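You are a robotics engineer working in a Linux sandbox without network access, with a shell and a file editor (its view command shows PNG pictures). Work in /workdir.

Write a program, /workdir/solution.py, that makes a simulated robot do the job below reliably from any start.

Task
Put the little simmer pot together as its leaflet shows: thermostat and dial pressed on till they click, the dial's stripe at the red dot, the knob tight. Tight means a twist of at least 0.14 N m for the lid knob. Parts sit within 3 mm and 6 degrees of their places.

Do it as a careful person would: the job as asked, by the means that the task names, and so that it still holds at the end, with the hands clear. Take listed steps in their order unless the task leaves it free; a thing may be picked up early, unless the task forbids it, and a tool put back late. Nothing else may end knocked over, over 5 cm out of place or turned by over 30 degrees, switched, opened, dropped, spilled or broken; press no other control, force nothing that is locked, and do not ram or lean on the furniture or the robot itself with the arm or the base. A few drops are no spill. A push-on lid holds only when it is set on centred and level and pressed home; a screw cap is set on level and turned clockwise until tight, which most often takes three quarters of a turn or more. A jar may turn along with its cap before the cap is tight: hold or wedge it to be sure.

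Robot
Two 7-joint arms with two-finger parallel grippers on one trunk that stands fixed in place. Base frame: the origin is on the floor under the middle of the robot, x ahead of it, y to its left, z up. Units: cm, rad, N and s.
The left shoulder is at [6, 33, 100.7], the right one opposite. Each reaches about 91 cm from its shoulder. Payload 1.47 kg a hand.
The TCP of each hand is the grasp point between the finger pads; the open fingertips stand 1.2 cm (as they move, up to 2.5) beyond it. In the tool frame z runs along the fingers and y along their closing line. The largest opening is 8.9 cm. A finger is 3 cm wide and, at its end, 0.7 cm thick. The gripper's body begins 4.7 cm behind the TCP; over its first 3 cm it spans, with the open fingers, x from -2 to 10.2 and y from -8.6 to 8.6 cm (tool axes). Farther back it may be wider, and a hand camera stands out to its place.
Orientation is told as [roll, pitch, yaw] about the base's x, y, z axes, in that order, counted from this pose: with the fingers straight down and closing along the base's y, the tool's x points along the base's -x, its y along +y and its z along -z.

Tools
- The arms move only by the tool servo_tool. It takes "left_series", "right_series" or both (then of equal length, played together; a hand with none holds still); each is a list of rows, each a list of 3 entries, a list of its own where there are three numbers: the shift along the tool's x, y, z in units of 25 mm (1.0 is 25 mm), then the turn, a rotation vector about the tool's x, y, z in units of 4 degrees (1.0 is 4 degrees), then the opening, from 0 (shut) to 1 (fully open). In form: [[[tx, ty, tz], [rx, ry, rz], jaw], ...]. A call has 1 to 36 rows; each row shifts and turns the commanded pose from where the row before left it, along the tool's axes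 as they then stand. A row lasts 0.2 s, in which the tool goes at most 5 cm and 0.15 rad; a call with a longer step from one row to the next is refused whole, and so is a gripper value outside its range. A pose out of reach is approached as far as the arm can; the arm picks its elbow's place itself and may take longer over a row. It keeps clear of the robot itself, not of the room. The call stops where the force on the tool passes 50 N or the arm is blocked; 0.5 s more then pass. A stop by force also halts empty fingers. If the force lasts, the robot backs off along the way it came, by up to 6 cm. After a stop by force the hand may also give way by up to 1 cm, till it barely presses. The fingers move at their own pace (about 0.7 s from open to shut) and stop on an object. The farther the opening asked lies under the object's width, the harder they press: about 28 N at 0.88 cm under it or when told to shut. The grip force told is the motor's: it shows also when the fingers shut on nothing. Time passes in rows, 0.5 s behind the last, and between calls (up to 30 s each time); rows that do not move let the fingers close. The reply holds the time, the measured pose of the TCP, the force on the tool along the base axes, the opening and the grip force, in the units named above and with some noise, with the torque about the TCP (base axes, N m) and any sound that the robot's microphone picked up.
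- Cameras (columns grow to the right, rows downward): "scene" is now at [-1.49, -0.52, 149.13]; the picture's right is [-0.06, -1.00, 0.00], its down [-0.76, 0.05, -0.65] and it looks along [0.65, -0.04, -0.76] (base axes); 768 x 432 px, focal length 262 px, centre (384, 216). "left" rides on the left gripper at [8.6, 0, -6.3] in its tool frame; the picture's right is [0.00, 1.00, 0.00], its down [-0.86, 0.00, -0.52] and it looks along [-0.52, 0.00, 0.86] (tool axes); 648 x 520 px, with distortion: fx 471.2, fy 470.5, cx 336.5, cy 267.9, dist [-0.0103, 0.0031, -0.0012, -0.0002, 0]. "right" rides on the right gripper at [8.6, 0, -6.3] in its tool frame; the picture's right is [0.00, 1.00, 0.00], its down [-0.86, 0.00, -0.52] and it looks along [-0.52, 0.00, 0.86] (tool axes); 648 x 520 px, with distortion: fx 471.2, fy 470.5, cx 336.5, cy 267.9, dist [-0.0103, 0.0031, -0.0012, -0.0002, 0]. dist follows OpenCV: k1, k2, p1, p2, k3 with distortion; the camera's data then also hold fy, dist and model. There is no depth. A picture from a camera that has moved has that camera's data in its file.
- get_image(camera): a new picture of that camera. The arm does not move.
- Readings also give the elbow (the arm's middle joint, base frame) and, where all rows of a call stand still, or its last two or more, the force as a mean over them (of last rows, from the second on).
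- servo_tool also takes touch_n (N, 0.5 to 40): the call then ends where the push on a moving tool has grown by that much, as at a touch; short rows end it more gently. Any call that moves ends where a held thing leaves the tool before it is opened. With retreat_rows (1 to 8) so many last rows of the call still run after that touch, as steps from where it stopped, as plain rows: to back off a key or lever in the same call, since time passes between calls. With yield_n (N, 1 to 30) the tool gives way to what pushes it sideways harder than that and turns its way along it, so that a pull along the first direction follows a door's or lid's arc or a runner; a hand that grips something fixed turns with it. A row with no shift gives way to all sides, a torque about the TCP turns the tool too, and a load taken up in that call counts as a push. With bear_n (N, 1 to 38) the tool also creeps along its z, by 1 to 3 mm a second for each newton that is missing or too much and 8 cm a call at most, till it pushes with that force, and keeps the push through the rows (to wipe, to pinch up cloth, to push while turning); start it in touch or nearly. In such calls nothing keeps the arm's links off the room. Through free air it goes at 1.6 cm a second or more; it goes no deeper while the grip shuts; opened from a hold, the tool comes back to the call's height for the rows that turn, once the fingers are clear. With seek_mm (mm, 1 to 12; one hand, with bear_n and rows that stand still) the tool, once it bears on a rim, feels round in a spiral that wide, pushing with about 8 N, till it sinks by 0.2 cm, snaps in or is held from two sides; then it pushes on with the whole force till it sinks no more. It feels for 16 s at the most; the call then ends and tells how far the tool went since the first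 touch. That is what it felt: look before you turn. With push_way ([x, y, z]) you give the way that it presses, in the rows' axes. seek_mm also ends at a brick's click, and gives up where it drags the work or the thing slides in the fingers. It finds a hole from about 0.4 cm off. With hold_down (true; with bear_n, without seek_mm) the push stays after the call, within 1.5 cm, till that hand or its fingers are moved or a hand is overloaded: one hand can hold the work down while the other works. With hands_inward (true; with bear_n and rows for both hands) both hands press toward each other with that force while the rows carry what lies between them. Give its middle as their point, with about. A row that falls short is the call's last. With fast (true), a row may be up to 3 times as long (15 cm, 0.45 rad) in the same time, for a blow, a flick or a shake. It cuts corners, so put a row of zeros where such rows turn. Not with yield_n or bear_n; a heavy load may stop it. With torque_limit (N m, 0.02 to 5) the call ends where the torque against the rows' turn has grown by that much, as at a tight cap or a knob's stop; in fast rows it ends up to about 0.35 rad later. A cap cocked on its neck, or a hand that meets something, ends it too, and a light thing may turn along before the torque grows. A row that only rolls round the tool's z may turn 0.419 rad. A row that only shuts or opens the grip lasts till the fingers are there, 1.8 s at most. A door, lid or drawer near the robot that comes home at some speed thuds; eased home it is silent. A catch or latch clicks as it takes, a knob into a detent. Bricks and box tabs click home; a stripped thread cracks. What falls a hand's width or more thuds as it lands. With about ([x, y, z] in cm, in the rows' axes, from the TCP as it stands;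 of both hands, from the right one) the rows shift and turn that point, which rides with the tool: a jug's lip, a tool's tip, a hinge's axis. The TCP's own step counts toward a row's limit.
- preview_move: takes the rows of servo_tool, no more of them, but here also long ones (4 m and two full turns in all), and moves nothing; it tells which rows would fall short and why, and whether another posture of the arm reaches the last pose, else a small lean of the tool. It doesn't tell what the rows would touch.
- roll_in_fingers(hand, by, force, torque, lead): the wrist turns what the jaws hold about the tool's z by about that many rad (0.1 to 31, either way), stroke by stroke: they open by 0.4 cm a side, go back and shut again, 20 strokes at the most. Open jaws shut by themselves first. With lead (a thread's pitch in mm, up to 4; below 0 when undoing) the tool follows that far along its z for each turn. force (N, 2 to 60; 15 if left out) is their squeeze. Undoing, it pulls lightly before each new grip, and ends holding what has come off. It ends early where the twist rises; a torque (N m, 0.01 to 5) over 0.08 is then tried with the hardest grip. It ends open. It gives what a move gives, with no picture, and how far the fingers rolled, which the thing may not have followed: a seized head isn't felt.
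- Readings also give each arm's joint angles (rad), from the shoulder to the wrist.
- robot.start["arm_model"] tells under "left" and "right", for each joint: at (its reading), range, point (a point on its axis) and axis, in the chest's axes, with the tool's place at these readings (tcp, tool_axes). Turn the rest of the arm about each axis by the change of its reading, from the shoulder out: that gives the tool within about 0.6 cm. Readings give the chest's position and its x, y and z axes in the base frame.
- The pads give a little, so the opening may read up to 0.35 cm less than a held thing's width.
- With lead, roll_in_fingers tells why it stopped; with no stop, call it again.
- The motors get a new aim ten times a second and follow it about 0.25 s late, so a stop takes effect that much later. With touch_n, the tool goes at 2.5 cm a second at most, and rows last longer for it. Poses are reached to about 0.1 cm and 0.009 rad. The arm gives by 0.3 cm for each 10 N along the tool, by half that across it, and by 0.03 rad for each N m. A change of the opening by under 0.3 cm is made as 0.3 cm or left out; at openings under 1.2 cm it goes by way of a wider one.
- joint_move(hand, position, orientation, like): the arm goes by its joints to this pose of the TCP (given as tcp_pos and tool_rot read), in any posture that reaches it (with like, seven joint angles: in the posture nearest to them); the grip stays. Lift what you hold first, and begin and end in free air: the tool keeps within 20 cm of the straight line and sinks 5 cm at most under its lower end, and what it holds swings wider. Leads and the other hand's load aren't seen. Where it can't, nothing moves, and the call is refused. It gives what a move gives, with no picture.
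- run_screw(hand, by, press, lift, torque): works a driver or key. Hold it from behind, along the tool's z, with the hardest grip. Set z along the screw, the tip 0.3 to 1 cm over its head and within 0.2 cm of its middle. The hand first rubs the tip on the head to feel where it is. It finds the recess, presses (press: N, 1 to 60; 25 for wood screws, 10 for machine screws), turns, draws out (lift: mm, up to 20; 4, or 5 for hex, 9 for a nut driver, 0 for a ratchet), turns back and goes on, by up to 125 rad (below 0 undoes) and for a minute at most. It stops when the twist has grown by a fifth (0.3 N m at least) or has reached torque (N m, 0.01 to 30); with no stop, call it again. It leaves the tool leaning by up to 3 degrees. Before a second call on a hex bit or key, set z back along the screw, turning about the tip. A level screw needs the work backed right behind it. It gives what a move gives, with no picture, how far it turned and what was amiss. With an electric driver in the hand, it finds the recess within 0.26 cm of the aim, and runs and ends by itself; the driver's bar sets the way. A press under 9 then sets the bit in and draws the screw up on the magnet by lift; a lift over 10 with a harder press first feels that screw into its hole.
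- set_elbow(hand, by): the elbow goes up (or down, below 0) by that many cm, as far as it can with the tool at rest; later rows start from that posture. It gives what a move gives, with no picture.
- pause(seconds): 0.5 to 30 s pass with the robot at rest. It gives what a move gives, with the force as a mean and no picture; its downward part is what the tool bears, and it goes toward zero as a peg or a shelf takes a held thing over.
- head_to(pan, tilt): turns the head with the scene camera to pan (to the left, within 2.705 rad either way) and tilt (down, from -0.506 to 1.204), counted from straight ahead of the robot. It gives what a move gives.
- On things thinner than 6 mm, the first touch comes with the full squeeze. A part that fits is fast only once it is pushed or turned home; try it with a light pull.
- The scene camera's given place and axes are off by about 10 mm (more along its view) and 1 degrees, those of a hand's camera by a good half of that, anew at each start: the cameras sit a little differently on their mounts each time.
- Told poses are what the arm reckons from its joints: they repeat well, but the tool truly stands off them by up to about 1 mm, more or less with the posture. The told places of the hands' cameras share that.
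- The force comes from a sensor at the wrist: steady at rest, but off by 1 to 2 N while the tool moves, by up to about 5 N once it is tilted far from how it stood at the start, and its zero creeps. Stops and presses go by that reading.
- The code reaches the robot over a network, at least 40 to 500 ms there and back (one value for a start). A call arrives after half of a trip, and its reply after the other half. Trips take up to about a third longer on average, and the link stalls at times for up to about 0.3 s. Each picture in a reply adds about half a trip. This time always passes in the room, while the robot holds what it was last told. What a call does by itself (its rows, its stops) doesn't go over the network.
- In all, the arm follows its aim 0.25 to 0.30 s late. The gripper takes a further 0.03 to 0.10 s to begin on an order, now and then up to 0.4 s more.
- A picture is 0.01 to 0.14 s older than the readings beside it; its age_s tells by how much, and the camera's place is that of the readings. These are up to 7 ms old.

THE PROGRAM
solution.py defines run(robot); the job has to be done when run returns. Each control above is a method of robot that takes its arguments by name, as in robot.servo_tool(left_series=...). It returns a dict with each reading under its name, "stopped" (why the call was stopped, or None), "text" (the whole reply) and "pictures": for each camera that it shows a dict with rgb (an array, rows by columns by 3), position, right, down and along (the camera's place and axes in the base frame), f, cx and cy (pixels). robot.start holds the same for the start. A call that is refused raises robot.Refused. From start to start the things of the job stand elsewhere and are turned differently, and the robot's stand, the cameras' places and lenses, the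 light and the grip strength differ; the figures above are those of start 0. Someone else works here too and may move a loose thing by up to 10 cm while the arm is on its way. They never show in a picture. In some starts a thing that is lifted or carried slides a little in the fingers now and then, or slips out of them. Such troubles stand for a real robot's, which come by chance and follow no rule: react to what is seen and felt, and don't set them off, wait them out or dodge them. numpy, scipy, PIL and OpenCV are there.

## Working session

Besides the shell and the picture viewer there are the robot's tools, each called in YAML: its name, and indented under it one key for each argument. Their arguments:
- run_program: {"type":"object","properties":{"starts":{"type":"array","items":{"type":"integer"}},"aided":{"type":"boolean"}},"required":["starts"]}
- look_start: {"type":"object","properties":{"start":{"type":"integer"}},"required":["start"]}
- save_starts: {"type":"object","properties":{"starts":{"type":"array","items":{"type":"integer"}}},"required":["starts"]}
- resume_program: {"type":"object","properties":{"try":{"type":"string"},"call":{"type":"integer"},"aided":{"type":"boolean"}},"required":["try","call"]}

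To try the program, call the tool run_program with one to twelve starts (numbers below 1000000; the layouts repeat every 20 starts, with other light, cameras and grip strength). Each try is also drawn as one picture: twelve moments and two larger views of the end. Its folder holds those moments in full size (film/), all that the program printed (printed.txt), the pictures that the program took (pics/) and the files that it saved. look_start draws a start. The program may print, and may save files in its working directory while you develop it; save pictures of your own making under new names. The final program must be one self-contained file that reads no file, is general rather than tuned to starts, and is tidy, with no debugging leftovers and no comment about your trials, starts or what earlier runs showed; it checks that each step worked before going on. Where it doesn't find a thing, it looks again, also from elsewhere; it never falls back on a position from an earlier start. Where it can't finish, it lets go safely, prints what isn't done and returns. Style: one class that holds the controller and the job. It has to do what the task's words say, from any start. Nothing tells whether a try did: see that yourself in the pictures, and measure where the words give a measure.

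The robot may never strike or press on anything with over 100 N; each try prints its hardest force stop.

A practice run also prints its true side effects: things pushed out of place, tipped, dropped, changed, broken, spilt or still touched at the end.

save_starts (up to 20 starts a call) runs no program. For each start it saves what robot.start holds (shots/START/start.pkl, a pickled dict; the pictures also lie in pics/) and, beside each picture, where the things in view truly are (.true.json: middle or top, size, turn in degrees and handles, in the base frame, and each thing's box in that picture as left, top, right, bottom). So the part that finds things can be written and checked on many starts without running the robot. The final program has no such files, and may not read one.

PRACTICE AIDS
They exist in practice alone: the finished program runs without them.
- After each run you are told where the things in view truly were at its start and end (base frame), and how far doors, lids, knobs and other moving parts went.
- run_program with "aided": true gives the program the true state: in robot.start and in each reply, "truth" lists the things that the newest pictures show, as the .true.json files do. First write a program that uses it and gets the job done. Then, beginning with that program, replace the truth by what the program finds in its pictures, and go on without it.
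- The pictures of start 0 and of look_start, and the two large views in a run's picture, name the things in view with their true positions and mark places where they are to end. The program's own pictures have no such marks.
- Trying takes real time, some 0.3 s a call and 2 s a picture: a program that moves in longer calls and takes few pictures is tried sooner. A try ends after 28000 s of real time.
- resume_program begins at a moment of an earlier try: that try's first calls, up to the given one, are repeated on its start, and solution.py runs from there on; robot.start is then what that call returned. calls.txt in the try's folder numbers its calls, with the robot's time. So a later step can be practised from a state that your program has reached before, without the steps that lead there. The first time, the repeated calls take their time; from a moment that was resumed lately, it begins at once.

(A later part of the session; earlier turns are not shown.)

View /workdir/runs/002_start1/pics/000_scene.png

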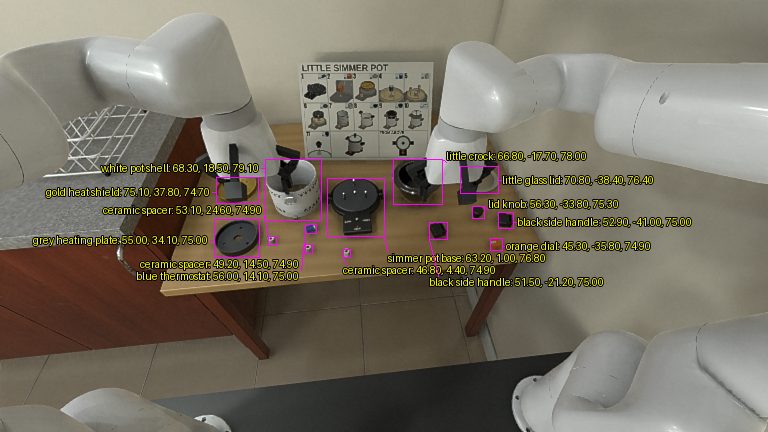

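```bash
cd /workdir; python3 -c "
import json,collections,pickle
D=collections.defaultdict(list)
for s in range(20):
    seen={}
    for c in ['scene','left','right']:
        for t in json.load(open(f'shots/{s}/pics/000_{c}.true.json'))['things']:
            seen[(t['name'],tuple(t['centre']))]=t
    for (n,c),t in seen.items(): D[n].append((s,c,t['size'],t['yaw'],t['tilt'],t['foot_top_z']))
    d=pickle.load(open(f'shots/{s}/start.pkl','rb'))
    print(s,len(seen),d['left_tcp_pos'],d['right_tcp_pos'],d['head pan, tilt'],d['chest position'],d['pictures']['scene']['f'],d['pictures']['scene']['position'],d['pictures']['left']['f'],d['pictures']['left']['dist'])
for n,l in D.items():
    print(n)
    for x in l: print('  ',x)
"
```

```text
0 14 [59.59, 24.3, 99.1] [37.02, -12.83, 108.34] [-0.059, 0.864] [0.01, 0.03, 100.71] 261.6 [ -1.49  -0.52 149.13] 471.2 [-0.0103  0.0031 -0.0012 -0.0002  0.    ]
1 14 [42.72, 17.7, 105.25] [42.56, -18.14, 100.23] [-0.099, 0.874] [0.01, -0.0, 100.68] 331.4 [ -1.58  -0.86 149.05] 471.2 [-0.0103  0.0031 -0.0012 -0.0002  0.    ]
2 15 [43.3, 16.45, 99.66] [43.95, -14.41, 100.2] [-0.033, 0.948] [-0.0, 0.01, 100.7] 266.2 [ -2.05  -0.26 148.42] 471.2 [-0.0103  0.0031 -0.0012 -0.0002  0.    ]
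3 15 [42.88, 17.41, 103.35] [39.91, -23.32, 104.42] [-0.147, 1.042] [0.0, -0.01, 100.7] 318.5 [ -2.81  -1.09 147.7 ] 471.2 [-0.0103  0.0031 -0.0012 -0.0002  0.    ]
4 14 [45.14, 28.54, 99.64] [37.72, -10.51, 108.5] [0.026, 0.974] [0.01, 0.0, 100.7] 310.5 [ -2.23   0.22 148.21] 471.2 [-0.0103  0.0031 -0.0012 -0.0002  0.    ]
5 15 [41.95, 19.49, 106.62] [41.49, -20.48, 106.44] [0.033, 1.016] [0.01, 0.0, 100.69] 294.8 [ -2.54   0.25 147.89] 471.2 [-0.0103  0.0031 -0.0012 -0.0002  0.    ]
6 14 [42.41, 18.57, 100.41] [43.19, -16.62, 103.88] [0.103, 0.887] [-0.02, -0.0, 100.69] 337.5 [ -1.66   0.89 148.94] 471.2 [-0.0103  0.0031 -0.0012 -0.0002  0.    ]
7 14 [35.64, 16.24, 109.58] [35.75, -16.02, 109.31] [0.08, 0.958] [-0.01, -0.0, 100.71] 283.6 [ -2.14   0.64 148.34] 471.2 [-0.0103  0.0031 -0.0012 -0.0002  0.    ]
8 14 [43.77, 15.04, 102.34] [41.49, -20.53, 108.5] [-0.061, 0.935] [-0.0, 0.0, 100.7] 258.4 [ -1.97  -0.51 148.52] 471.2 [-0.0103  0.0031 -0.0012 -0.0002  0.    ]
9 14 [43.21, 16.59, 106.7] [39.47, -24.19, 108.95] [0.108, 0.942] [-0.01, -0.0, 100.71] 307.0 [ -2.04   0.89 148.47] 471.2 [-0.0103  0.0031 -0.0012 -0.0002  0.    ]
10 15 [38.54, 7.0, 108.47] [39.73, -23.7, 105.36] [0.016, 1.019] [-0.03, -0.0, 100.71] 286.1 [-2.5700e+00  1.2000e-01  1.4786e+02] 471.2 [-0.0103  0.0031 -0.0012 -0.0002  0.    ]
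11 14 [38.72, 5.89, 108.76] [41.6, -33.34, 102.58] [-0.162, 0.902] [-0.02, -0.01, 100.72] 295.5 [ -1.84  -1.38 148.8 ] 471.2 [-0.0103  0.0031 -0.0012 -0.0002  0.    ]
12 14 [41.74, 19.95, 101.64] [43.06, -16.96, 104.31] [-0.04, 0.925] [-0.01, 0.0, 100.7] 303.0 [ -1.88  -0.33 148.61] 471.2 [-0.0103  0.0031 -0.0012 -0.0002  0.    ]
13 14 [42.55, 18.24, 105.77] [42.21, -18.99, 104.68] [0.026, 0.859] [-0.02, 0.01, 100.68] 307.5 [ -1.45   0.23 149.18] 471.2 [-0.0103  0.0031 -0.0012 -0.0002  0.    ]
14 15 [50.08, 8.2, 107.34] [43.01, -31.61, 101.27] [-0.188, 0.99] [0.02, -0.0, 100.68] 294.0 [ -2.49  -1.47 148.09] 471.2 [-0.0103  0.0031 -0.0012 -0.0002  0.    ]
15 14 [42.66, 17.98, 106.79] [39.99, -23.36, 108.88] [0.073, 0.855] [0.0, -0.01, 100.7] 285.9 [ -1.45   0.64 149.2 ] 471.2 [-0.0103  0.0031 -0.0012 -0.0002  0.    ]
16 15 [38.24, 8.43, 105.85] [39.58, -24.05, 105.12] [0.182, 1.023] [-0.01, 0.02, 100.68] 297.3 [ -2.71   1.37 147.83] 471.2 [-0.0103  0.0031 -0.0012 -0.0002  0.    ]
17 14 [36.1, 15.19, 109.46] [40.99, -21.56, 109.64] [0.037, 1.019] [0.0, 0.01, 100.69] 324.6 [ -2.58   0.28 147.86] 471.2 [-0.0103  0.0031 -0.0012 -0.0002  0.    ]
18 15 [44.56, 12.53, 99.26] [41.51, -20.54, 108.67] [-0.045, 0.993] [0.01, -0.03, 100.7] 325.4 [ -2.37  -0.36 148.06] 471.2 [-0.0103  0.0031 -0.0012 -0.0002  0.    ]
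19 15 [43.66, 15.54, 101.8] [44.64, -26.43, 100.39] [-0.145, 1.018] [-0.01, 0.01, 100.67] 278.8 [ -2.63  -1.1  147.88] 471.2 [-0.0103  0.0031 -0.0012 -0.0002  0.    ]
simmer pot base
   (0, (59.6, 0.2, 76.8), [16.8, 21.1, 5.6], -93.0, 0, [74.0, 79.6])
   (1, (63.2, 1.0, 76.8), [16.8, 21.1, 5.6], -90.0, 0, [74.0, 79.6])
   (2, (52.6, 1.6, 76.8), [16.8, 21.1, 5.6], -88.0, 0, [74.0, 79.6])
   (3, (43.5, -6.1, 76.8), [16.8, 21.1, 5.6], -88.0, 0, [74.0, 79.6])
   (4, (51.6, -0.2, 76.8), [16.8, 21.1, 5.6], -92.0, 0, [74.0, 79.6])
   (5, (42.7, 1.2, 76.8), [16.8, 21.1, 5.6], -90.0, 0, [74.0, 79.6])
   (6, (60.8, -0.1, 76.8), [16.8, 21.1, 5.6], -85.0, 0, [74.0, 79.6])
   (7, (48.8, 0.2, 76.8), [16.8, 21.1, 5.6], -90.0, 0, [74.0, 79.6])
   (8, (55.2, -3.4, 76.8), [16.8, 21.1, 5.6], -87.0, 0, [74.0, 79.6])
   (9, (56.2, 1.8, 76.8), [16.8, 21.1, 5.6], -88.0, 0, [74.0, 79.6])
   (10, (46.2, -3.3, 76.8), [16.8, 21.1, 5.6], -87.0, 0, [74.0, 79.6])
   (11, (56.1, -12.7, 76.8), [16.8, 21.1, 5.6], -90.0, 0, [74.0, 79.6])
   (12, (56.5, 0.9, 76.8), [16.8, 21.1, 5.6], -86.0, 0, [74.0, 79.6])
   (13, (66.6, 1.0, 76.8), [16.8, 21.1, 5.6], -85.0, 0, [74.0, 79.6])
   (14, (51.5, -8.9, 76.8), [16.8, 21.1, 5.6], -86.0, 0, [74.0, 79.6])
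   (15, (63.2, 0.8, 76.8), [16.8, 21.1, 5.6], -93.0, 0, [74.0, 79.6])
   (16, (42.9, 0.5, 76.8), [16.8, 21.1, 5.6], -88.0, 0, [74.0, 79.6])
   (17, (46.9, 0.9, 76.8), [16.8, 21.1, 5.6], -85.0, 0, [74.0, 79.6])
   (18, (47.8, 1.0, 76.8), [16.8, 21.1, 5.6], -85.0, 0, [74.0, 79.6])
   (19, (48.2, -4.0, 76.8), [16.8, 21.1, 5.6], -90.0, 0, [74.0, 79.6])
gold heat shield
   (0, (88.2, 38.2, 74.7), [12.2, 12.0, 1.5], -159.0, 0, [74.0, 75.5])
   (1, (75.1, 37.8, 74.7), [12.2, 12.0, 1.5], -134.0, 0, [74.0, 75.5])
   (2, (68.4, 39.6, 74.7), [12.2, 12.0, 1.5], 60.0, 0, [74.0, 75.5])
   (3, (57.5, 32.9, 74.7), [12.2, 12.0, 1.5], -58.0, 0, [74.0, 75.5])
   (4, (74.6, 26.7, 74.7), [12.2, 12.0, 1.5], 153.0, 0, [74.0, 75.5])
   (5, (56.4, 39.8, 74.7), [12.2, 12.0, 1.5], -62.0, 0, [74.0, 75.5])
   (6, (71.5, 38.3, 74.7), [12.2, 12.0, 1.5], -77.0, 0, [74.0, 75.5])
   (7, (55.1, 39.6, 74.7), [12.2, 12.0, 1.5], -89.0, 0, [74.0, 75.5])
   (8, (69.4, 35.7, 74.7), [12.2, 12.0, 1.5], -100.0, 0, [74.0, 75.5])
   (9, (73.2, 36.3, 74.7), [12.2, 12.0, 1.5], 59.0, 0, [74.0, 75.5])
   (10, (54.0, 33.2, 74.7), [12.2, 12.0, 1.5], 130.0, 0, [74.0, 75.5])
   (11, (50.8, 29.2, 74.7), [12.2, 12.0, 1.5], 1.0, 0, [74.0, 75.5])
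   (12, (63.7, 38.8, 74.7), [12.2, 12.0, 1.5], 25.0, 0, [74.0, 75.5])
   (13, (74.9, 39.9, 74.7), [12.2, 12.0, 1.5], -155.0, 0, [74.0, 75.5])
   (14, (59.7, 31.2, 74.7), [12.2, 12.0, 1.5], 145.0, 0, [74.0, 75.5])
   (15, (77.4, 38.6, 74.7), [12.2, 12.0, 1.5], 51.0, 0, [74.0, 75.5])
   (16, (63.4, 34.6, 74.7), [12.2, 12.0, 1.5], -93.0, 0, [74.0, 75.5])
   (17, (60.2, 37.7, 74.7), [12.2, 12.0, 1.5], 93.0, 0, [74.0, 75.5])
   (18, (50.3, 45.6, 74.7), [12.2, 12.0, 1.5], -40.0, 0, [74.0, 75.5])
   (19, (71.1, 32.2, 74.7), [12.2, 12.0, 1.5], 19.0, 0, [74.0, 75.5])
ceramic spacer
   (0, (45.1, 3.3, 74.9), [1.6, 1.6, 1.8], 152.0, 0, [74.0, 75.8])
   (0, (43.8, 8.4, 74.9), [1.6, 1.6, 1.8], 92.0, 0, [74.0, 75.8])
   (0, (46.6, 25.5, 74.9), [1.6, 1.6, 1.8], -47.0, 0, [74.0, 75.8])
   (1, (49.2, 14.5, 74.9), [1.6, 1.6, 1.8], -141.0, 0, [74.0, 75.8])
   (1, (46.8, 4.4, 74.9), [1.6, 1.6, 1.8], 92.0, 0, [74.0, 75.8])
   (1, (53.1, 24.6, 74.9), [1.6, 1.6, 1.8], 71.0, 0, [74.0, 75.8])
   (2, (34.7, 0.5, 74.9), [1.6, 1.6, 1.8], -168.0, 0, [74.0, 75.8])
   (2, (40.2, 14.3, 74.9), [1.6, 1.6, 1.8], -104.0, 0, [74.0, 75.8])
   (2, (44.2, 13.0, 74.9), [1.6, 1.6, 1.8], 97.0, 0, [74.0, 75.8])
   (3, (32.6, 12.5, 74.9), [1.6, 1.6, 1.8], -39.0, 0, [74.0, 75.8])
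   (3, (41.9, 33.5, 74.9), [1.6, 1.6, 1.8], -34.0, 0, [74.0, 75.8])
   (3, (28.0, -6.4, 74.9), [1.6, 1.6, 1.8], -34.0, 0, [74.0, 75.8])
   (4, (33.6, 3.5, 74.9), [1.6, 1.6, 1.8], 79.0, 0, [74.0, 75.8])
   (4, (59.7, 46.1, 74.9), [1.6, 1.6, 1.8], -102.0, 0, [74.0, 75.8])
   (4, (30.0, -4.2, 74.9), [1.6, 1.6, 1.8], 153.0, 0, [74.0, 75.8])
   (5, (27.4, 25.2, 74.9), [1.6, 1.6, 1.8], 51.0, 0, [74.0, 75.8])
   (5, (35.5, 12.4, 74.9), [1.6, 1.6, 1.8], -107.0, 0, [74.0, 75.8])
   (5, (35.4, -13.9, 74.9), [1.6, 1.6, 1.8], -36.0, 0, [74.0, 75.8])
   (6, (47.4, 21.3, 74.9), [1.6, 1.6, 1.8], -52.0, 0, [74.0, 75.8])
   (6, (52.0, 21.2, 74.9), [1.6, 1.6, 1.8], -33.0, 0, [74.0, 75.8])
   (6, (56.8, 15.9, 74.9), [1.6, 1.6, 1.8], 90.0, 0, [74.0, 75.8])
   (7, (41.3, 22.9, 74.9), [1.6, 1.6, 1.8], -10.0, 0, [74.0, 75.8])
   (7, (38.4, 17.9, 74.9), [1.6, 1.6, 1.8], 4.0, 0, [74.0, 75.8])
   (7, (30.0, 15.8, 74.9), [1.6, 1.6, 1.8], 14.0, 0, [74.0, 75.8])
   (8, (52.0, 40.4, 74.9), [1.6, 1.6, 1.8], -41.0, 0, [74.0, 75.8])
   (8, (55.0, 28.2, 74.9), [1.6, 1.6, 1.8], -126.0, 0, [74.0, 75.8])
   (8, (45.3, 11.3, 74.9), [1.6, 1.6, 1.8], 179.0, 0, [74.0, 75.8])
   (9, (35.2, 24.4, 74.9), [1.6, 1.6, 1.8], 11.0, 0, [74.0, 75.8])
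   (9, (35.0, 4.3, 74.9), [1.6, 1.6, 1.8], -108.0, 0, [74.0, 75.8])
   (9, (41.8, 8.0, 74.9), [1.6, 1.6, 1.8], -170.0, 0, [74.0, 75.8])
   (10, (37.2, 20.9, 74.9), [1.6, 1.6, 1.8], 15.0, 0, [74.0, 75.8])
   (10, (32.1, 19.1, 74.9), [1.6, 1.6, 1.8], 70.0, 0, [74.0, 75.8])
   (10, (29.0, 26.3, 74.9), [1.6, 1.6, 1.8], -41.0, 0, [74.0, 75.8])
   (11, (41.7, -19.8, 74.9), [1.6, 1.6, 1.8], -14.0, 0, [74.0, 75.8])
   (11, (40.8, 21.9, 74.9), [1.6, 1.6, 1.8], 94.0, 0, [74.0, 75.8])
   (11, (38.1, -1.6, 74.9), [1.6, 1.6, 1.8], -68.0, 0, [74.0, 75.8])
   (12, (36.3, 10.2, 74.9), [1.6, 1.6, 1.8], 70.0, 0, [74.0, 75.8])
   (12, (38.5, 14.8, 74.9), [1.6, 1.6, 1.8], 70.0, 0, [74.0, 75.8])
   (12, (41.5, 11.1, 74.9), [1.6, 1.6, 1.8], -156.0, 0, [74.0, 75.8])
   (13, (51.1, 2.5, 74.9), [1.6, 1.6, 1.8], -54.0, 0, [74.0, 75.8])
   (13, (44.7, -9.3, 74.9), [1.6, 1.6, 1.8], -174.0, 0, [74.0, 75.8])
   (13, (49.2, -2.7, 74.9), [1.6, 1.6, 1.8], -69.0, 0, [74.0, 75.8])
   (14, (32.8, -13.7, 74.9), [1.6, 1.6, 1.8], 97.0, 0, [74.0, 75.8])
   (14, (35.2, 10.2, 74.9), [1.6, 1.6, 1.8], 9.0, 0, [74.0, 75.8])
   (14, (31.1, 6.6, 74.9), [1.6, 1.6, 1.8], 15.0, 0, [74.0, 75.8])
   (15, (61.0, 43.0, 74.9), [1.6, 1.6, 1.8], -126.0, 0, [74.0, 75.8])
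   (15, (46.4, 7.0, 74.9), [1.6, 1.6, 1.8], -87.0, 0, [74.0, 75.8])
   (15, (77.1, -2.8, 74.9), [1.6, 1.6, 1.8], 95.0, 0, [74.0, 75.8])
   (16, (26.1, 7.4, 74.9), [1.6, 1.6, 1.8], -177.0, 0, [74.0, 75.8])
   (16, (56.2, -3.1, 74.9), [1.6, 1.6, 1.8], 103.0, 0, [74.0, 75.8])
   (16, (26.7, 24.2, 74.9), [1.6, 1.6, 1.8], 105.0, 0, [74.0, 75.8])
   (17, (28.3, 15.3, 74.9), [1.6, 1.6, 1.8], -26.0, 0, [74.0, 75.8])
   (17, (31.1, 21.4, 74.9), [1.6, 1.6, 1.8], 132.0, 0, [74.0, 75.8])
   (17, (36.5, 23.5, 74.9), [1.6, 1.6, 1.8], 54.0, 0, [74.0, 75.8])
   (18, (34.1, 13.8, 74.9), [1.6, 1.6, 1.8], 17.0, 0, [74.0, 75.8])
   (18, (33.5, 19.2, 74.9), [1.6, 1.6, 1.8], -132.0, 0, [74.0, 75.8])
   (18, (30.8, 6.6, 74.9), [1.6, 1.6, 1.8], 121.0, 0, [74.0, 75.8])
   (19, (40.8, 24.6, 74.9), [1.6, 1.6, 1.8], -102.0, 0, [74.0, 75.8])
   (19, (54.3, 28.3, 74.9), [1.6, 1.6, 1.8], -94.0, 0, [74.0, 75.8])
   (19, (30.7, -8.5, 74.9), [1.6, 1.6, 1.8], 132.0, 0, [74.0, 75.8])
grey heating plate
   (0, (57.1, 37.3, 75.0), [11.2, 11.0, 2.1], 11.0, 0, [74.0, 76.1])
   (1, (55.0, 34.1, 75.0), [11.2, 11.0, 2.1], -95.0, 0, [74.0, 76.1])
   (2, (46.7, 36.6, 75.0), [11.2, 11.0, 2.1], -157.0, 0, [74.0, 76.1])
   (3, (30.9, 33.5, 75.0), [11.2, 11.0, 2.1], 25.0, 0, [74.0, 76.1])
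   (4, (37.5, 39.4, 75.0), [11.2, 11.0, 2.1], -132.0, 0, [74.0, 76.1])
   (5, (33.7, 37.2, 75.0), [11.2, 11.0, 2.1], -65.0, 0, [74.0, 76.1])
   (6, (50.6, 39.1, 75.0), [11.2, 11.0, 2.1], -79.0, 0, [74.0, 76.1])
   (7, (35.3, 37.0, 75.0), [11.2, 11.0, 2.1], 152.0, 0, [74.0, 76.1])
   (8, (41.1, 29.8, 75.0), [11.2, 11.0, 2.1], -1.0, 0, [74.0, 76.1])
   (9, (40.6, 40.6, 75.0), [11.2, 11.0, 2.1], -37.0, 0, [74.0, 76.1])
   (10, (34.9, 36.6, 75.0), [11.2, 11.0, 2.1], 161.0, 0, [74.0, 76.1])
   (11, (46.7, 11.2, 75.0), [11.2, 11.0, 2.1], -174.0, 0, [74.0, 76.1])
   (12, (44.3, 35.9, 75.0), [11.2, 11.0, 2.1], -78.0, 0, [74.0, 76.1])
   (13, (52.2, 39.9, 75.0), [11.2, 11.0, 2.1], 69.0, 0, [74.0, 76.1])
   (14, (38.9, 29.7, 75.0), [11.2, 11.0, 2.1], -10.0, 0, [74.0, 76.1])
   (15, (49.9, 36.2, 75.0), [11.2, 11.0, 2.1], -134.0, 0, [74.0, 76.1])
   (16, (36.8, 42.8, 75.0), [11.2, 11.0, 2.1], -9.0, 0, [74.0, 76.1])
   (17, (33.2, 36.6, 75.0), [11.2, 11.0, 2.1], 4.0, 0, [74.0, 76.1])
   (18, (31.5, 33.2, 75.0), [11.2, 11.0, 2.1], 168.0, 0, [74.0, 76.1])
   (19, (38.6, 35.5, 75.0), [11.2, 11.0, 2.1], 139.0, 0, [74.0, 76.1])
white pot shell
   (0, (68.1, 19.8, 79.1), [17.1, 14.0, 10.3], -11.0, 0, [74.0, 84.3])
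   (1, (68.3, 18.5, 79.1), [17.1, 14.0, 10.3], -1.0, 0, [74.0, 84.3])
   (2, (58.5, 19.5, 79.1), [17.1, 14.0, 10.3], 0.0, 0, [74.0, 84.3])
   (3, (48.6, 11.5, 79.1), [17.1, 14.0, 10.3], 0.0, 0, [74.0, 84.3])
   (4, (52.8, 18.5, 79.1), [17.1, 14.0, 10.3], -1.0, 0, [74.0, 84.3])
   (5, (51.4, 20.2, 79.1), [17.1, 14.0, 10.3], -3.0, 0, [74.0, 84.3])
   (6, (72.3, 20.3, 79.1), [17.1, 14.0, 10.3], -4.0, 0, [74.0, 84.3])
   (7, (55.1, 20.9, 79.1), [17.1, 14.0, 10.3], -8.0, 0, [74.0, 84.3])
   (8, (59.7, 15.0, 79.1), [17.1, 14.0, 10.3], -3.0, 0, [74.0, 84.3])
   (9, (58.5, 19.5, 79.1), [17.1, 14.0, 10.3], 0.0, 0, [74.0, 84.3])
   (10, (51.3, 14.3, 79.1), [17.1, 14.0, 10.3], 0.0, 0, [74.0, 84.3])
   (11, (63.5, 4.5, 79.1), [17.1, 14.0, 10.3], 0.0, 0, [74.0, 84.3])
   (12, (58.5, 19.5, 79.1), [17.1, 14.0, 10.3], 0.0, 0, [74.0, 84.3])
   (13, (69.0, 21.2, 79.1), [17.1, 14.0, 10.3], -2.0, 0, [74.0, 84.3])
   (14, (53.4, 12.2, 79.1), [17.1, 14.0, 10.3], 0.0, 0, [74.0, 84.3])
   (15, (66.9, 18.5, 79.1), [17.1, 14.0, 10.3], -1.0, 0, [74.0, 84.3])
   (16, (48.5, 19.5, 79.1), [17.1, 14.0, 10.3], 0.0, 0, [74.0, 84.3])
   (17, (50.7, 19.9, 79.1), [17.1, 14.0, 10.3], -1.0, 0, [74.0, 84.3])
   (18, (48.5, 19.5, 79.1), [17.1, 14.0, 10.3], 0.0, 0, [74.0, 84.3])
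   (19, (51.5, 13.8, 79.1), [17.1, 14.0, 10.3], 5.0, 0, [74.0, 84.3])
black side handle
   (0, (56.1, -17.4, 75.0), [3.7, 4.2, 2.0], 48.0, 0, [74.0, 76.0])
   (0, (54.8, -29.9, 75.0), [3.7, 4.2, 2.0], 34.0, 0, [74.0, 76.0])
   (1, (51.5, -21.2, 75.0), [3.7, 4.2, 2.0], 100.0, 0, [74.0, 76.0])
   (1, (52.9, -41.0, 75.0), [3.7, 4.2, 2.0], 72.0, 0, [74.0, 76.0])
   (2, (51.2, -33.3, 75.0), [3.7, 4.2, 2.0], 79.0, 0, [74.0, 76.0])
   (2, (40.1, -35.9, 75.0), [3.7, 4.2, 2.0], 23.0, 0, [74.0, 76.0])
   (3, (27.3, -35.7, 75.0), [3.7, 4.2, 2.0], 78.0, 0, [74.0, 76.0])
   (3, (38.4, -20.3, 75.0), [3.7, 4.2, 2.0], -14.0, 0, [74.0, 76.0])
   (4, (32.7, -12.2, 75.0), [3.7, 4.2, 2.0], 33.0, 0, [74.0, 76.0])
   (4, (35.4, -33.3, 75.0), [3.7, 4.2, 2.0], -19.0, 0, [74.0, 76.0])
   (5, (26.1, -20.6, 75.0), [3.7, 4.2, 2.0], 148.0, 0, [74.0, 76.0])
   (5, (27.4, -10.1, 75.0), [3.7, 4.2, 2.0], -151.0, 0, [74.0, 76.0])
   (6, (54.3, -17.5, 75.0), [3.7, 4.2, 2.0], -94.0, 0, [74.0, 76.0])
   (6, (46.1, -14.3, 75.0), [3.7, 4.2, 2.0], 96.0, 0, [74.0, 76.0])
   (7, (32.0, -12.3, 75.0), [3.7, 4.2, 2.0], -98.0, 0, [74.0, 76.0])
   (7, (32.6, 9.3, 75.0), [3.7, 4.2, 2.0], 2.0, 0, [74.0, 76.0])
   (8, (35.2, 5.0, 75.0), [3.7, 4.2, 2.0], -85.0, 0, [74.0, 76.0])
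   (8, (42.9, -47.6, 75.0), [3.7, 4.2, 2.0], -134.0, 0, [74.0, 76.0])
   (9, (54.3, -32.9, 75.0), [3.7, 4.2, 2.0], -162.0, 0, [74.0, 76.0])
   (9, (38.7, -17.7, 75.0), [3.7, 4.2, 2.0], -125.0, 0, [74.0, 76.0])
   (10, (27.3, 4.1, 75.0), [3.7, 4.2, 2.0], -55.0, 0, [74.0, 76.0])
   (10, (29.1, -8.6, 75.0), [3.7, 4.2, 2.0], -129.0, 0, [74.0, 76.0])
   (11, (52.7, -37.2, 75.0), [3.7, 4.2, 2.0], -141.0, 0, [74.0, 76.0])
   (11, (43.0, -43.0, 75.0), [3.7, 4.2, 2.0], 3.0, 0, [74.0, 76.0])
   (12, (39.0, -43.1, 75.0), [3.7, 4.2, 2.0], 174.0, 0, [74.0, 76.0])
   (12, (42.5, -13.1, 75.0), [3.7, 4.2, 2.0], 76.0, 0, [74.0, 76.0])
   (13, (49.3, -19.9, 75.0), [3.7, 4.2, 2.0], 73.0, 0, [74.0, 76.0])
   (13, (48.2, -34.7, 75.0), [3.7, 4.2, 2.0], 102.0, 0, [74.0, 76.0])
   (14, (33.3, -22.8, 75.0), [3.7, 4.2, 2.0], 111.0, 0, [74.0, 76.0])
   (14, (38.3, -48.9, 75.0), [3.7, 4.2, 2.0], 78.0, 0, [74.0, 76.0])
   (15, (47.0, 11.7, 75.0), [3.7, 4.2, 2.0], -82.0, 0, [74.0, 76.0])
   (15, (56.9, -39.6, 75.0), [3.7, 4.2, 2.0], 55.0, 0, [74.0, 76.0])
   (16, (33.3, -27.0, 75.0), [3.7, 4.2, 2.0], -81.0, 0, [74.0, 76.0])
   (16, (32.8, -16.1, 75.0), [3.7, 4.2, 2.0], 141.0, 0, [74.0, 76.0])
   (17, (30.4, -12.0, 75.0), [3.7, 4.2, 2.0], -106.0, 0, [74.0, 76.0])
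   (17, (27.7, -30.7, 75.0), [3.7, 4.2, 2.0], -33.0, 0, [74.0, 76.0])
   (18, (32.9, -5.3, 75.0), [3.7, 4.2, 2.0], 178.0, 0, [74.0, 76.0])
   (18, (31.8, -17.7, 75.0), [3.7, 4.2, 2.0], -114.0, 0, [74.0, 76.0])
   (19, (32.8, -16.6, 75.0), [3.7, 4.2, 2.0], 82.0, 0, [74.0, 76.0])
   (19, (35.3, -46.7, 75.0), [3.7, 4.2, 2.0], 63.0, 0, [74.0, 76.0])
little crock
   (0, (69.0, -18.6, 78.0), [14.8, 14.8, 8.0], -94.0, 0, [74.0, 82.0])
   (1, (66.8, -17.7, 78.0), [14.8, 14.8, 8.0], -167.0, 0, [74.0, 82.0])
   (2, (53.3, -19.4, 78.0), [14.8, 14.8, 8.0], -83.0, 0, [74.0, 82.0])
   (3, (49.9, -24.3, 78.0), [14.8, 14.8, 8.0], -91.0, 0, [74.0, 82.0])
   (4, (47.7, -19.2, 78.0), [14.8, 14.8, 8.0], -91.0, 0, [74.0, 82.0])
   (5, (49.1, -18.9, 78.0), [14.8, 14.8, 8.0], -110.0, 0, [74.0, 82.0])
   (6, (66.5, -18.7, 78.0), [14.8, 14.8, 8.0], -92.0, 0, [74.0, 82.0])
   (7, (54.7, -18.6, 78.0), [14.8, 14.8, 8.0], -81.0, 0, [74.0, 82.0])
   (8, (52.9, -24.5, 78.0), [14.8, 14.8, 8.0], -121.0, 0, [74.0, 82.0])
   (9, (56.0, -18.5, 78.0), [14.8, 14.8, 8.0], -89.0, 0, [74.0, 82.0])
   (10, (39.0, -25.9, 78.0), [14.8, 14.8, 8.0], -84.0, 0, [74.0, 82.0])
   (11, (65.6, -31.6, 78.0), [14.8, 14.8, 8.0], -88.0, 0, [74.0, 82.0])
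   (12, (59.7, -19.0, 78.0), [14.8, 14.8, 8.0], -102.0, 0, [74.0, 82.0])
   (13, (65.1, -20.0, 78.0), [14.8, 14.8, 8.0], -111.0, 0, [74.0, 82.0])
   (14, (56.0, -27.9, 78.0), [14.8, 14.8, 8.0], -88.0, 0, [74.0, 82.0])
   (15, (67.1, -18.8, 78.0), [14.8, 14.8, 8.0], -6.0, 0, [74.0, 82.0])
   (16, (47.1, -19.2, 78.0), [14.8, 14.8, 8.0], 2.0, 0, [74.0, 82.0])
   (17, (49.4, -18.0, 78.0), [14.8, 14.8, 8.0], -88.0, 0, [74.0, 82.0])
   (18, (58.5, -36.3, 78.0), [14.8, 14.8, 8.0], 88.0, 0, [74.0, 82.0])
   (19, (50.2, -24.1, 78.0), [14.8, 14.8, 8.0], -67.0, 0, [74.0, 82.0])
little glass lid
   (0, (69.0, -39.8, 76.4), [12.8, 12.8, 4.8], 32.0, 0, [74.0, 78.8])
   (1, (70.8, -38.4, 76.4), [12.8, 12.8, 4.8], 117.0, 0, [74.0, 78.8])
   (2, (62.9, -39.1, 76.4), [12.8, 12.8, 4.8], -90.0, 0, [74.0, 78.8])
   (3, (42.5, -43.4, 76.4), [12.8, 12.8, 4.8], -113.0, 0, [74.0, 78.8])
   (4, (52.0, -37.3, 76.4), [12.8, 12.8, 4.8], -98.0, 0, [74.0, 78.8])
   (5, (49.5, -39.0, 76.4), [12.8, 12.8, 4.8], 6.0, 0, [74.0, 78.8])
   (6, (70.3, -35.9, 76.4), [12.8, 12.8, 4.8], 83.0, 0, [74.0, 78.8])
   (7, (51.2, -39.4, 76.4), [12.8, 12.8, 4.8], -10.0, 0, [74.0, 78.8])
   (8, (62.2, -47.4, 76.4), [12.8, 12.8, 4.8], -146.0, 0, [74.0, 78.8])
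   (9, (68.9, -37.3, 76.4), [12.8, 12.8, 4.8], 172.0, 0, [74.0, 78.8])
   (10, (38.1, -44.6, 76.4), [12.8, 12.8, 4.8], -114.0, 0, [74.0, 78.8])
   (11, (73.7, -52.6, 76.4), [12.8, 12.8, 4.8], 129.0, 0, [74.0, 78.8])
   (12, (55.1, -39.3, 76.4), [12.8, 12.8, 4.8], 58.0, 0, [74.0, 78.8])
   (13, (71.0, -39.6, 76.4), [12.8, 12.8, 4.8], 112.0, 0, [74.0, 78.8])
   (14, (55.6, -48.6, 76.4), [12.8, 12.8, 4.8], 152.0, 0, [74.0, 78.8])
   (15, (72.0, -37.9, 76.4), [12.8, 12.8, 4.8], 133.0, 0, [74.0, 78.8])
   (16, (64.2, -33.8, 76.4), [12.8, 12.8, 4.8], -14.0, 0, [74.0, 78.8])
   (17, (53.7, -37.5, 76.4), [12.8, 12.8, 4.8], 151.0, 0, [74.0, 78.8])
   (18, (37.5, -38.7, 76.4), [12.8, 12.8, 4.8], 54.0, 0, [74.0, 78.8])
   (19, (48.2, -45.5, 76.4), [12.8, 12.8, 4.8], 94.0, 0, [74.0, 78.8])
blue thermostat
   (0, (53.7, 16.9, 75.0), [2.0, 2.0, 2.6], -5.0, 90, [74.0, 76.0])
   (1, (56.0, 14.1, 75.0), [2.0, 2.0, 2.6], -70.0, 90, [74.0, 76.0])
   (2, (38.0, 8.4, 75.0), [2.0, 2.0, 2.6], -179.0, 90, [74.0, 76.0])
   (3, (36.9, 7.4, 75.0), [2.0, 2.0, 2.6], 90.0, 90, [74.0, 76.0])
   (4, (51.3, 29.2, 75.0), [2.0, 2.0, 2.6], -139.0, 90, [74.0, 76.0])
   (5, (29.9, 16.8, 75.0), [2.0, 2.0, 2.6], 135.0, 90, [74.0, 76.0])
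   (6, (52.8, 12.2, 75.0), [2.0, 2.0, 2.6], -97.0, 90, [74.0, 76.0])
   (7, (38.9, 12.7, 75.0), [2.0, 2.0, 2.6], 74.0, 90, [74.0, 76.0])
   (8, (39.2, 9.9, 75.3), [2.0, 2.0, 2.6], -71.0, 0, [74.0, 76.6])
   (9, (38.4, 17.7, 75.0), [2.0, 2.0, 2.6], -34.0, 90, [74.0, 76.0])
   (10, (34.2, 9.5, 75.0), [2.0, 2.0, 2.6], -107.0, 90, [74.0, 76.0])
   (11, (51.4, 0.3, 75.0), [2.0, 2.0, 2.6], 14.0, 90, [74.0, 76.0])
   (12, (46.0, 14.4, 75.0), [2.0, 2.0, 2.6], 151.0, 90, [74.0, 76.0])
   (13, (49.2, 18.5, 75.3), [2.0, 2.0, 2.6], -71.0, 0, [74.0, 76.6])
   (14, (38.4, 16.1, 75.0), [2.0, 2.0, 2.6], 87.0, 90, [74.0, 76.0])
   (15, (51.1, 18.5, 75.0), [2.0, 2.0, 2.6], 57.0, 90, [74.0, 76.0])
   (16, (36.7, 32.2, 75.0), [2.0, 2.0, 2.6], 74.0, 90, [74.0, 76.0])
   (17, (37.2, 15.4, 75.0), [2.0, 2.0, 2.6], 139.0, 90, [74.0, 76.0])
   (18, (47.6, 29.4, 75.0), [2.0, 2.0, 2.6], -166.0, 90, [74.0, 76.0])
   (19, (35.8, 12.0, 75.0), [2.0, 2.0, 2.6], -50.0, 90, [74.0, 76.0])
lid knob
   (0, (48.7, -14.2, 75.3), [3.2, 3.2, 2.7], 21.0, 0, [74.0, 76.7])
   (1, (56.3, -33.8, 75.3), [3.2, 3.2, 2.7], -180.0, 0, [74.0, 76.7])
   (2, (38.2, -20.8, 75.3), [3.2, 3.2, 2.7], -99.0, 0, [74.0, 76.7])
   (3, (30.6, -22.8, 75.3), [3.2, 3.2, 2.7], 143.0, 0, [74.0, 76.7])
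   (4, (33.7, -19.6, 75.3), [3.2, 3.2, 2.7], 99.0, 0, [74.0, 76.7])
   (5, (29.0, -31.2, 75.3), [3.2, 3.2, 2.7], 136.0, 0, [74.0, 76.7])
   (6, (46.4, -30.6, 75.3), [3.2, 3.2, 2.7], 159.0, 0, [74.0, 76.7])
   (7, (38.0, -24.9, 75.3), [3.2, 3.2, 2.7], -122.0, 0, [74.0, 76.7])
   (8, (38.3, -33.7, 75.3), [3.2, 3.2, 2.7], 101.0, 0, [74.0, 76.7])
   (9, (43.6, -33.7, 75.3), [3.2, 3.2, 2.7], 25.0, 0, [74.0, 76.7])
   (10, (24.5, -30.8, 75.3), [3.2, 3.2, 2.7], -22.0, 0, [74.0, 76.7])
   (11, (38.7, -26.5, 75.3), [3.2, 3.2, 2.7], 166.0, 0, [74.0, 76.7])
   (12, (39.1, -23.4, 75.3), [3.2, 3.2, 2.7], -140.0, 0, [74.0, 76.7])
   (13, (49.0, -25.5, 75.3), [3.2, 3.2, 2.7], -85.0, 0, [74.0, 76.7])
   (14, (39.1, -41.0, 75.3), [3.2, 3.2, 2.7], -141.0, 0, [74.0, 76.7])
   (15, (46.3, -32.9, 75.3), [3.2, 3.2, 2.7], -162.0, 0, [74.0, 76.7])
   (16, (24.9, -20.0, 75.3), [3.2, 3.2, 2.7], -152.0, 0, [74.0, 76.7])
   (17, (34.6, -28.8, 75.3), [3.2, 3.2, 2.7], -117.0, 0, [74.0, 76.7])
   (18, (44.4, -18.6, 75.3), [3.2, 3.2, 2.7], 123.0, 0, [74.0, 76.7])
   (19, (33.0, -24.8, 75.3), [3.2, 3.2, 2.7], 19.0, 0, [74.0, 76.7])
orange dial
   (0, (44.6, -19.5, 74.9), [2.8, 2.8, 1.8], -8.0, 0, [74.0, 75.8])
   (1, (45.3, -35.8, 74.9), [2.8, 2.8, 1.8], 176.0, 0, [74.0, 75.8])
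   (2, (38.7, -28.7, 74.9), [2.8, 2.8, 1.8], 47.0, 0, [74.0, 75.8])
   (3, (30.8, -46.6, 74.9), [2.8, 2.8, 1.8], -89.0, 0, [74.0, 75.8])
   (4, (35.1, -40.0, 74.9), [2.8, 2.8, 1.8], -141.0, 0, [74.0, 75.8])
   (5, (36.1, -28.8, 74.9), [2.8, 2.8, 1.8], 172.0, 0, [74.0, 75.8])
   (6, (53.1, -36.6, 74.9), [2.8, 2.8, 1.8], 62.0, 0, [74.0, 75.8])
   (7, (40.1, -31.9, 74.9), [2.8, 2.8, 1.8], 67.0, 0, [74.0, 75.8])
   (8, (49.3, -37.8, 74.9), [2.8, 2.8, 1.8], -94.0, 0, [74.0, 75.8])
   (9, (36.6, -29.3, 74.9), [2.8, 2.8, 1.8], -11.0, 0, [74.0, 75.8])
   (10, (26.2, -37.5, 74.9), [2.8, 2.8, 1.8], -88.0, 0, [74.0, 75.8])
   (11, (54.1, -48.2, 74.9), [2.8, 2.8, 1.8], -148.0, 0, [74.0, 75.8])
   (12, (38.6, -31.9, 74.9), [2.8, 2.8, 1.8], -56.0, 0, [74.0, 75.8])
   (13, (54.2, -40.9, 74.9), [2.8, 2.8, 1.8], 122.0, 0, [74.0, 75.8])
   (14, (43.5, -32.0, 74.9), [2.8, 2.8, 1.8], -166.0, 0, [74.0, 75.8])
   (15, (51.6, -31.8, 74.9), [2.8, 2.8, 1.8], -82.0, 0, [74.0, 75.8])
   (16, (41.3, -30.8, 74.9), [2.8, 2.8, 1.8], 100.0, 0, [74.0, 75.8])
   (17, (34.5, -36.4, 74.9), [2.8, 2.8, 1.8], -58.0, 0, [74.0, 75.8])
   (18, (23.8, -28.8, 74.9), [2.8, 2.8, 1.8], -111.0, 0, [74.0, 75.8])
   (19, (30.4, -32.6, 74.9), [2.8, 2.8, 1.8], 160.0, 0, [74.0, 75.8])
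simmer pot leaflet
   (2, (83.7, -7.5, 87.3), [42.0, 19.3, 26.5], -95.0, 0, [74.0, 100.5])
   (3, (69.9, -0.3, 87.3), [42.0, 19.3, 26.5], -88.0, 0, [74.0, 100.5])
   (5, (73.6, -7.7, 87.3), [42.0, 19.3, 26.5], -85.0, 0, [74.0, 100.5])
   (10, (72.0, -11.6, 87.3), [42.0, 19.3, 26.5], -89.0, 0, [74.0, 100.5])
   (14, (77.8, -7.3, 87.3), [42.0, 19.3, 26.5], -86.0, 0, [74.0, 100.5])
   (16, (70.3, 3.9, 87.3), [42.0, 19.3, 26.5], -95.0, 0, [74.0, 100.5])
   (18, (70.9, 7.5, 87.3), [42.0, 19.3, 26.5], -92.0, 0, [74.0, 100.5])
   (19, (77.5, -5.8, 87.3), [42.0, 19.3, 26.5], -91.0, 0, [74.0, 100.5])
```

```bash
cd /workdir; mkdir -p v; cat > mont.py <<'E'
import sys,cv2,numpy as np
def mont(ims,cols,out,scale=1.0,labels=None):
    ims=[cv2.imread(i) if isinstance(i,str) else i for i in ims]
    ims=[cv2.resize(i,None,fx=scale,fy=scale,interpolation=cv2.INTER_AREA if scale<1 else cv2.INTER_CUBIC) for i in ims]
    h=max(i.shape[0] for i in ims); w=max(i.shape[1] for i in ims)
    rows=(len(ims)+cols-1)//cols
    M=np.zeros((rows*h,cols*w,3),np.uint8)
    for k,i in enumerate(ims):
        if i.ndim==2: i=cv2.cvtColor(i,cv2.COLOR_GRAY2BGR)
        r,c=divmod(k,cols); M[r*h:r*h+i.shape[0],c*w:c*w+i.shape[1]]=i
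        if labels is not None: cv2.putText(M,str(labels[k]),(c*w+4,r*h+16),0,0.5,(0,255,255),1)
    cv2.imwrite(out,M)
if __name__=='__main__':
    import os
    mont(sys.argv[4:],int(sys.argv[2]),sys.argv[1],float(sys.argv[3]),[os.path.basename(a)[:-4] for a in sys.argv[4:]])
E
python3 -c "
from mont import *
import pickle
ims=[pickle.load(open(f'shots/{s}/start.pkl','rb'))['pictures']['scene']['rgb'][:,:,::-1] for s in range(20)]
mont(ims[2:8],2,'v/a.png',1,list(range(2,8)))
mont([cv2.resize(ims[1][50:170,290:445],None,fx=8,fy=8,interpolation=cv2.INTER_CUBIC)],1,'v/b.png')
"
```

```text
(no output)
```

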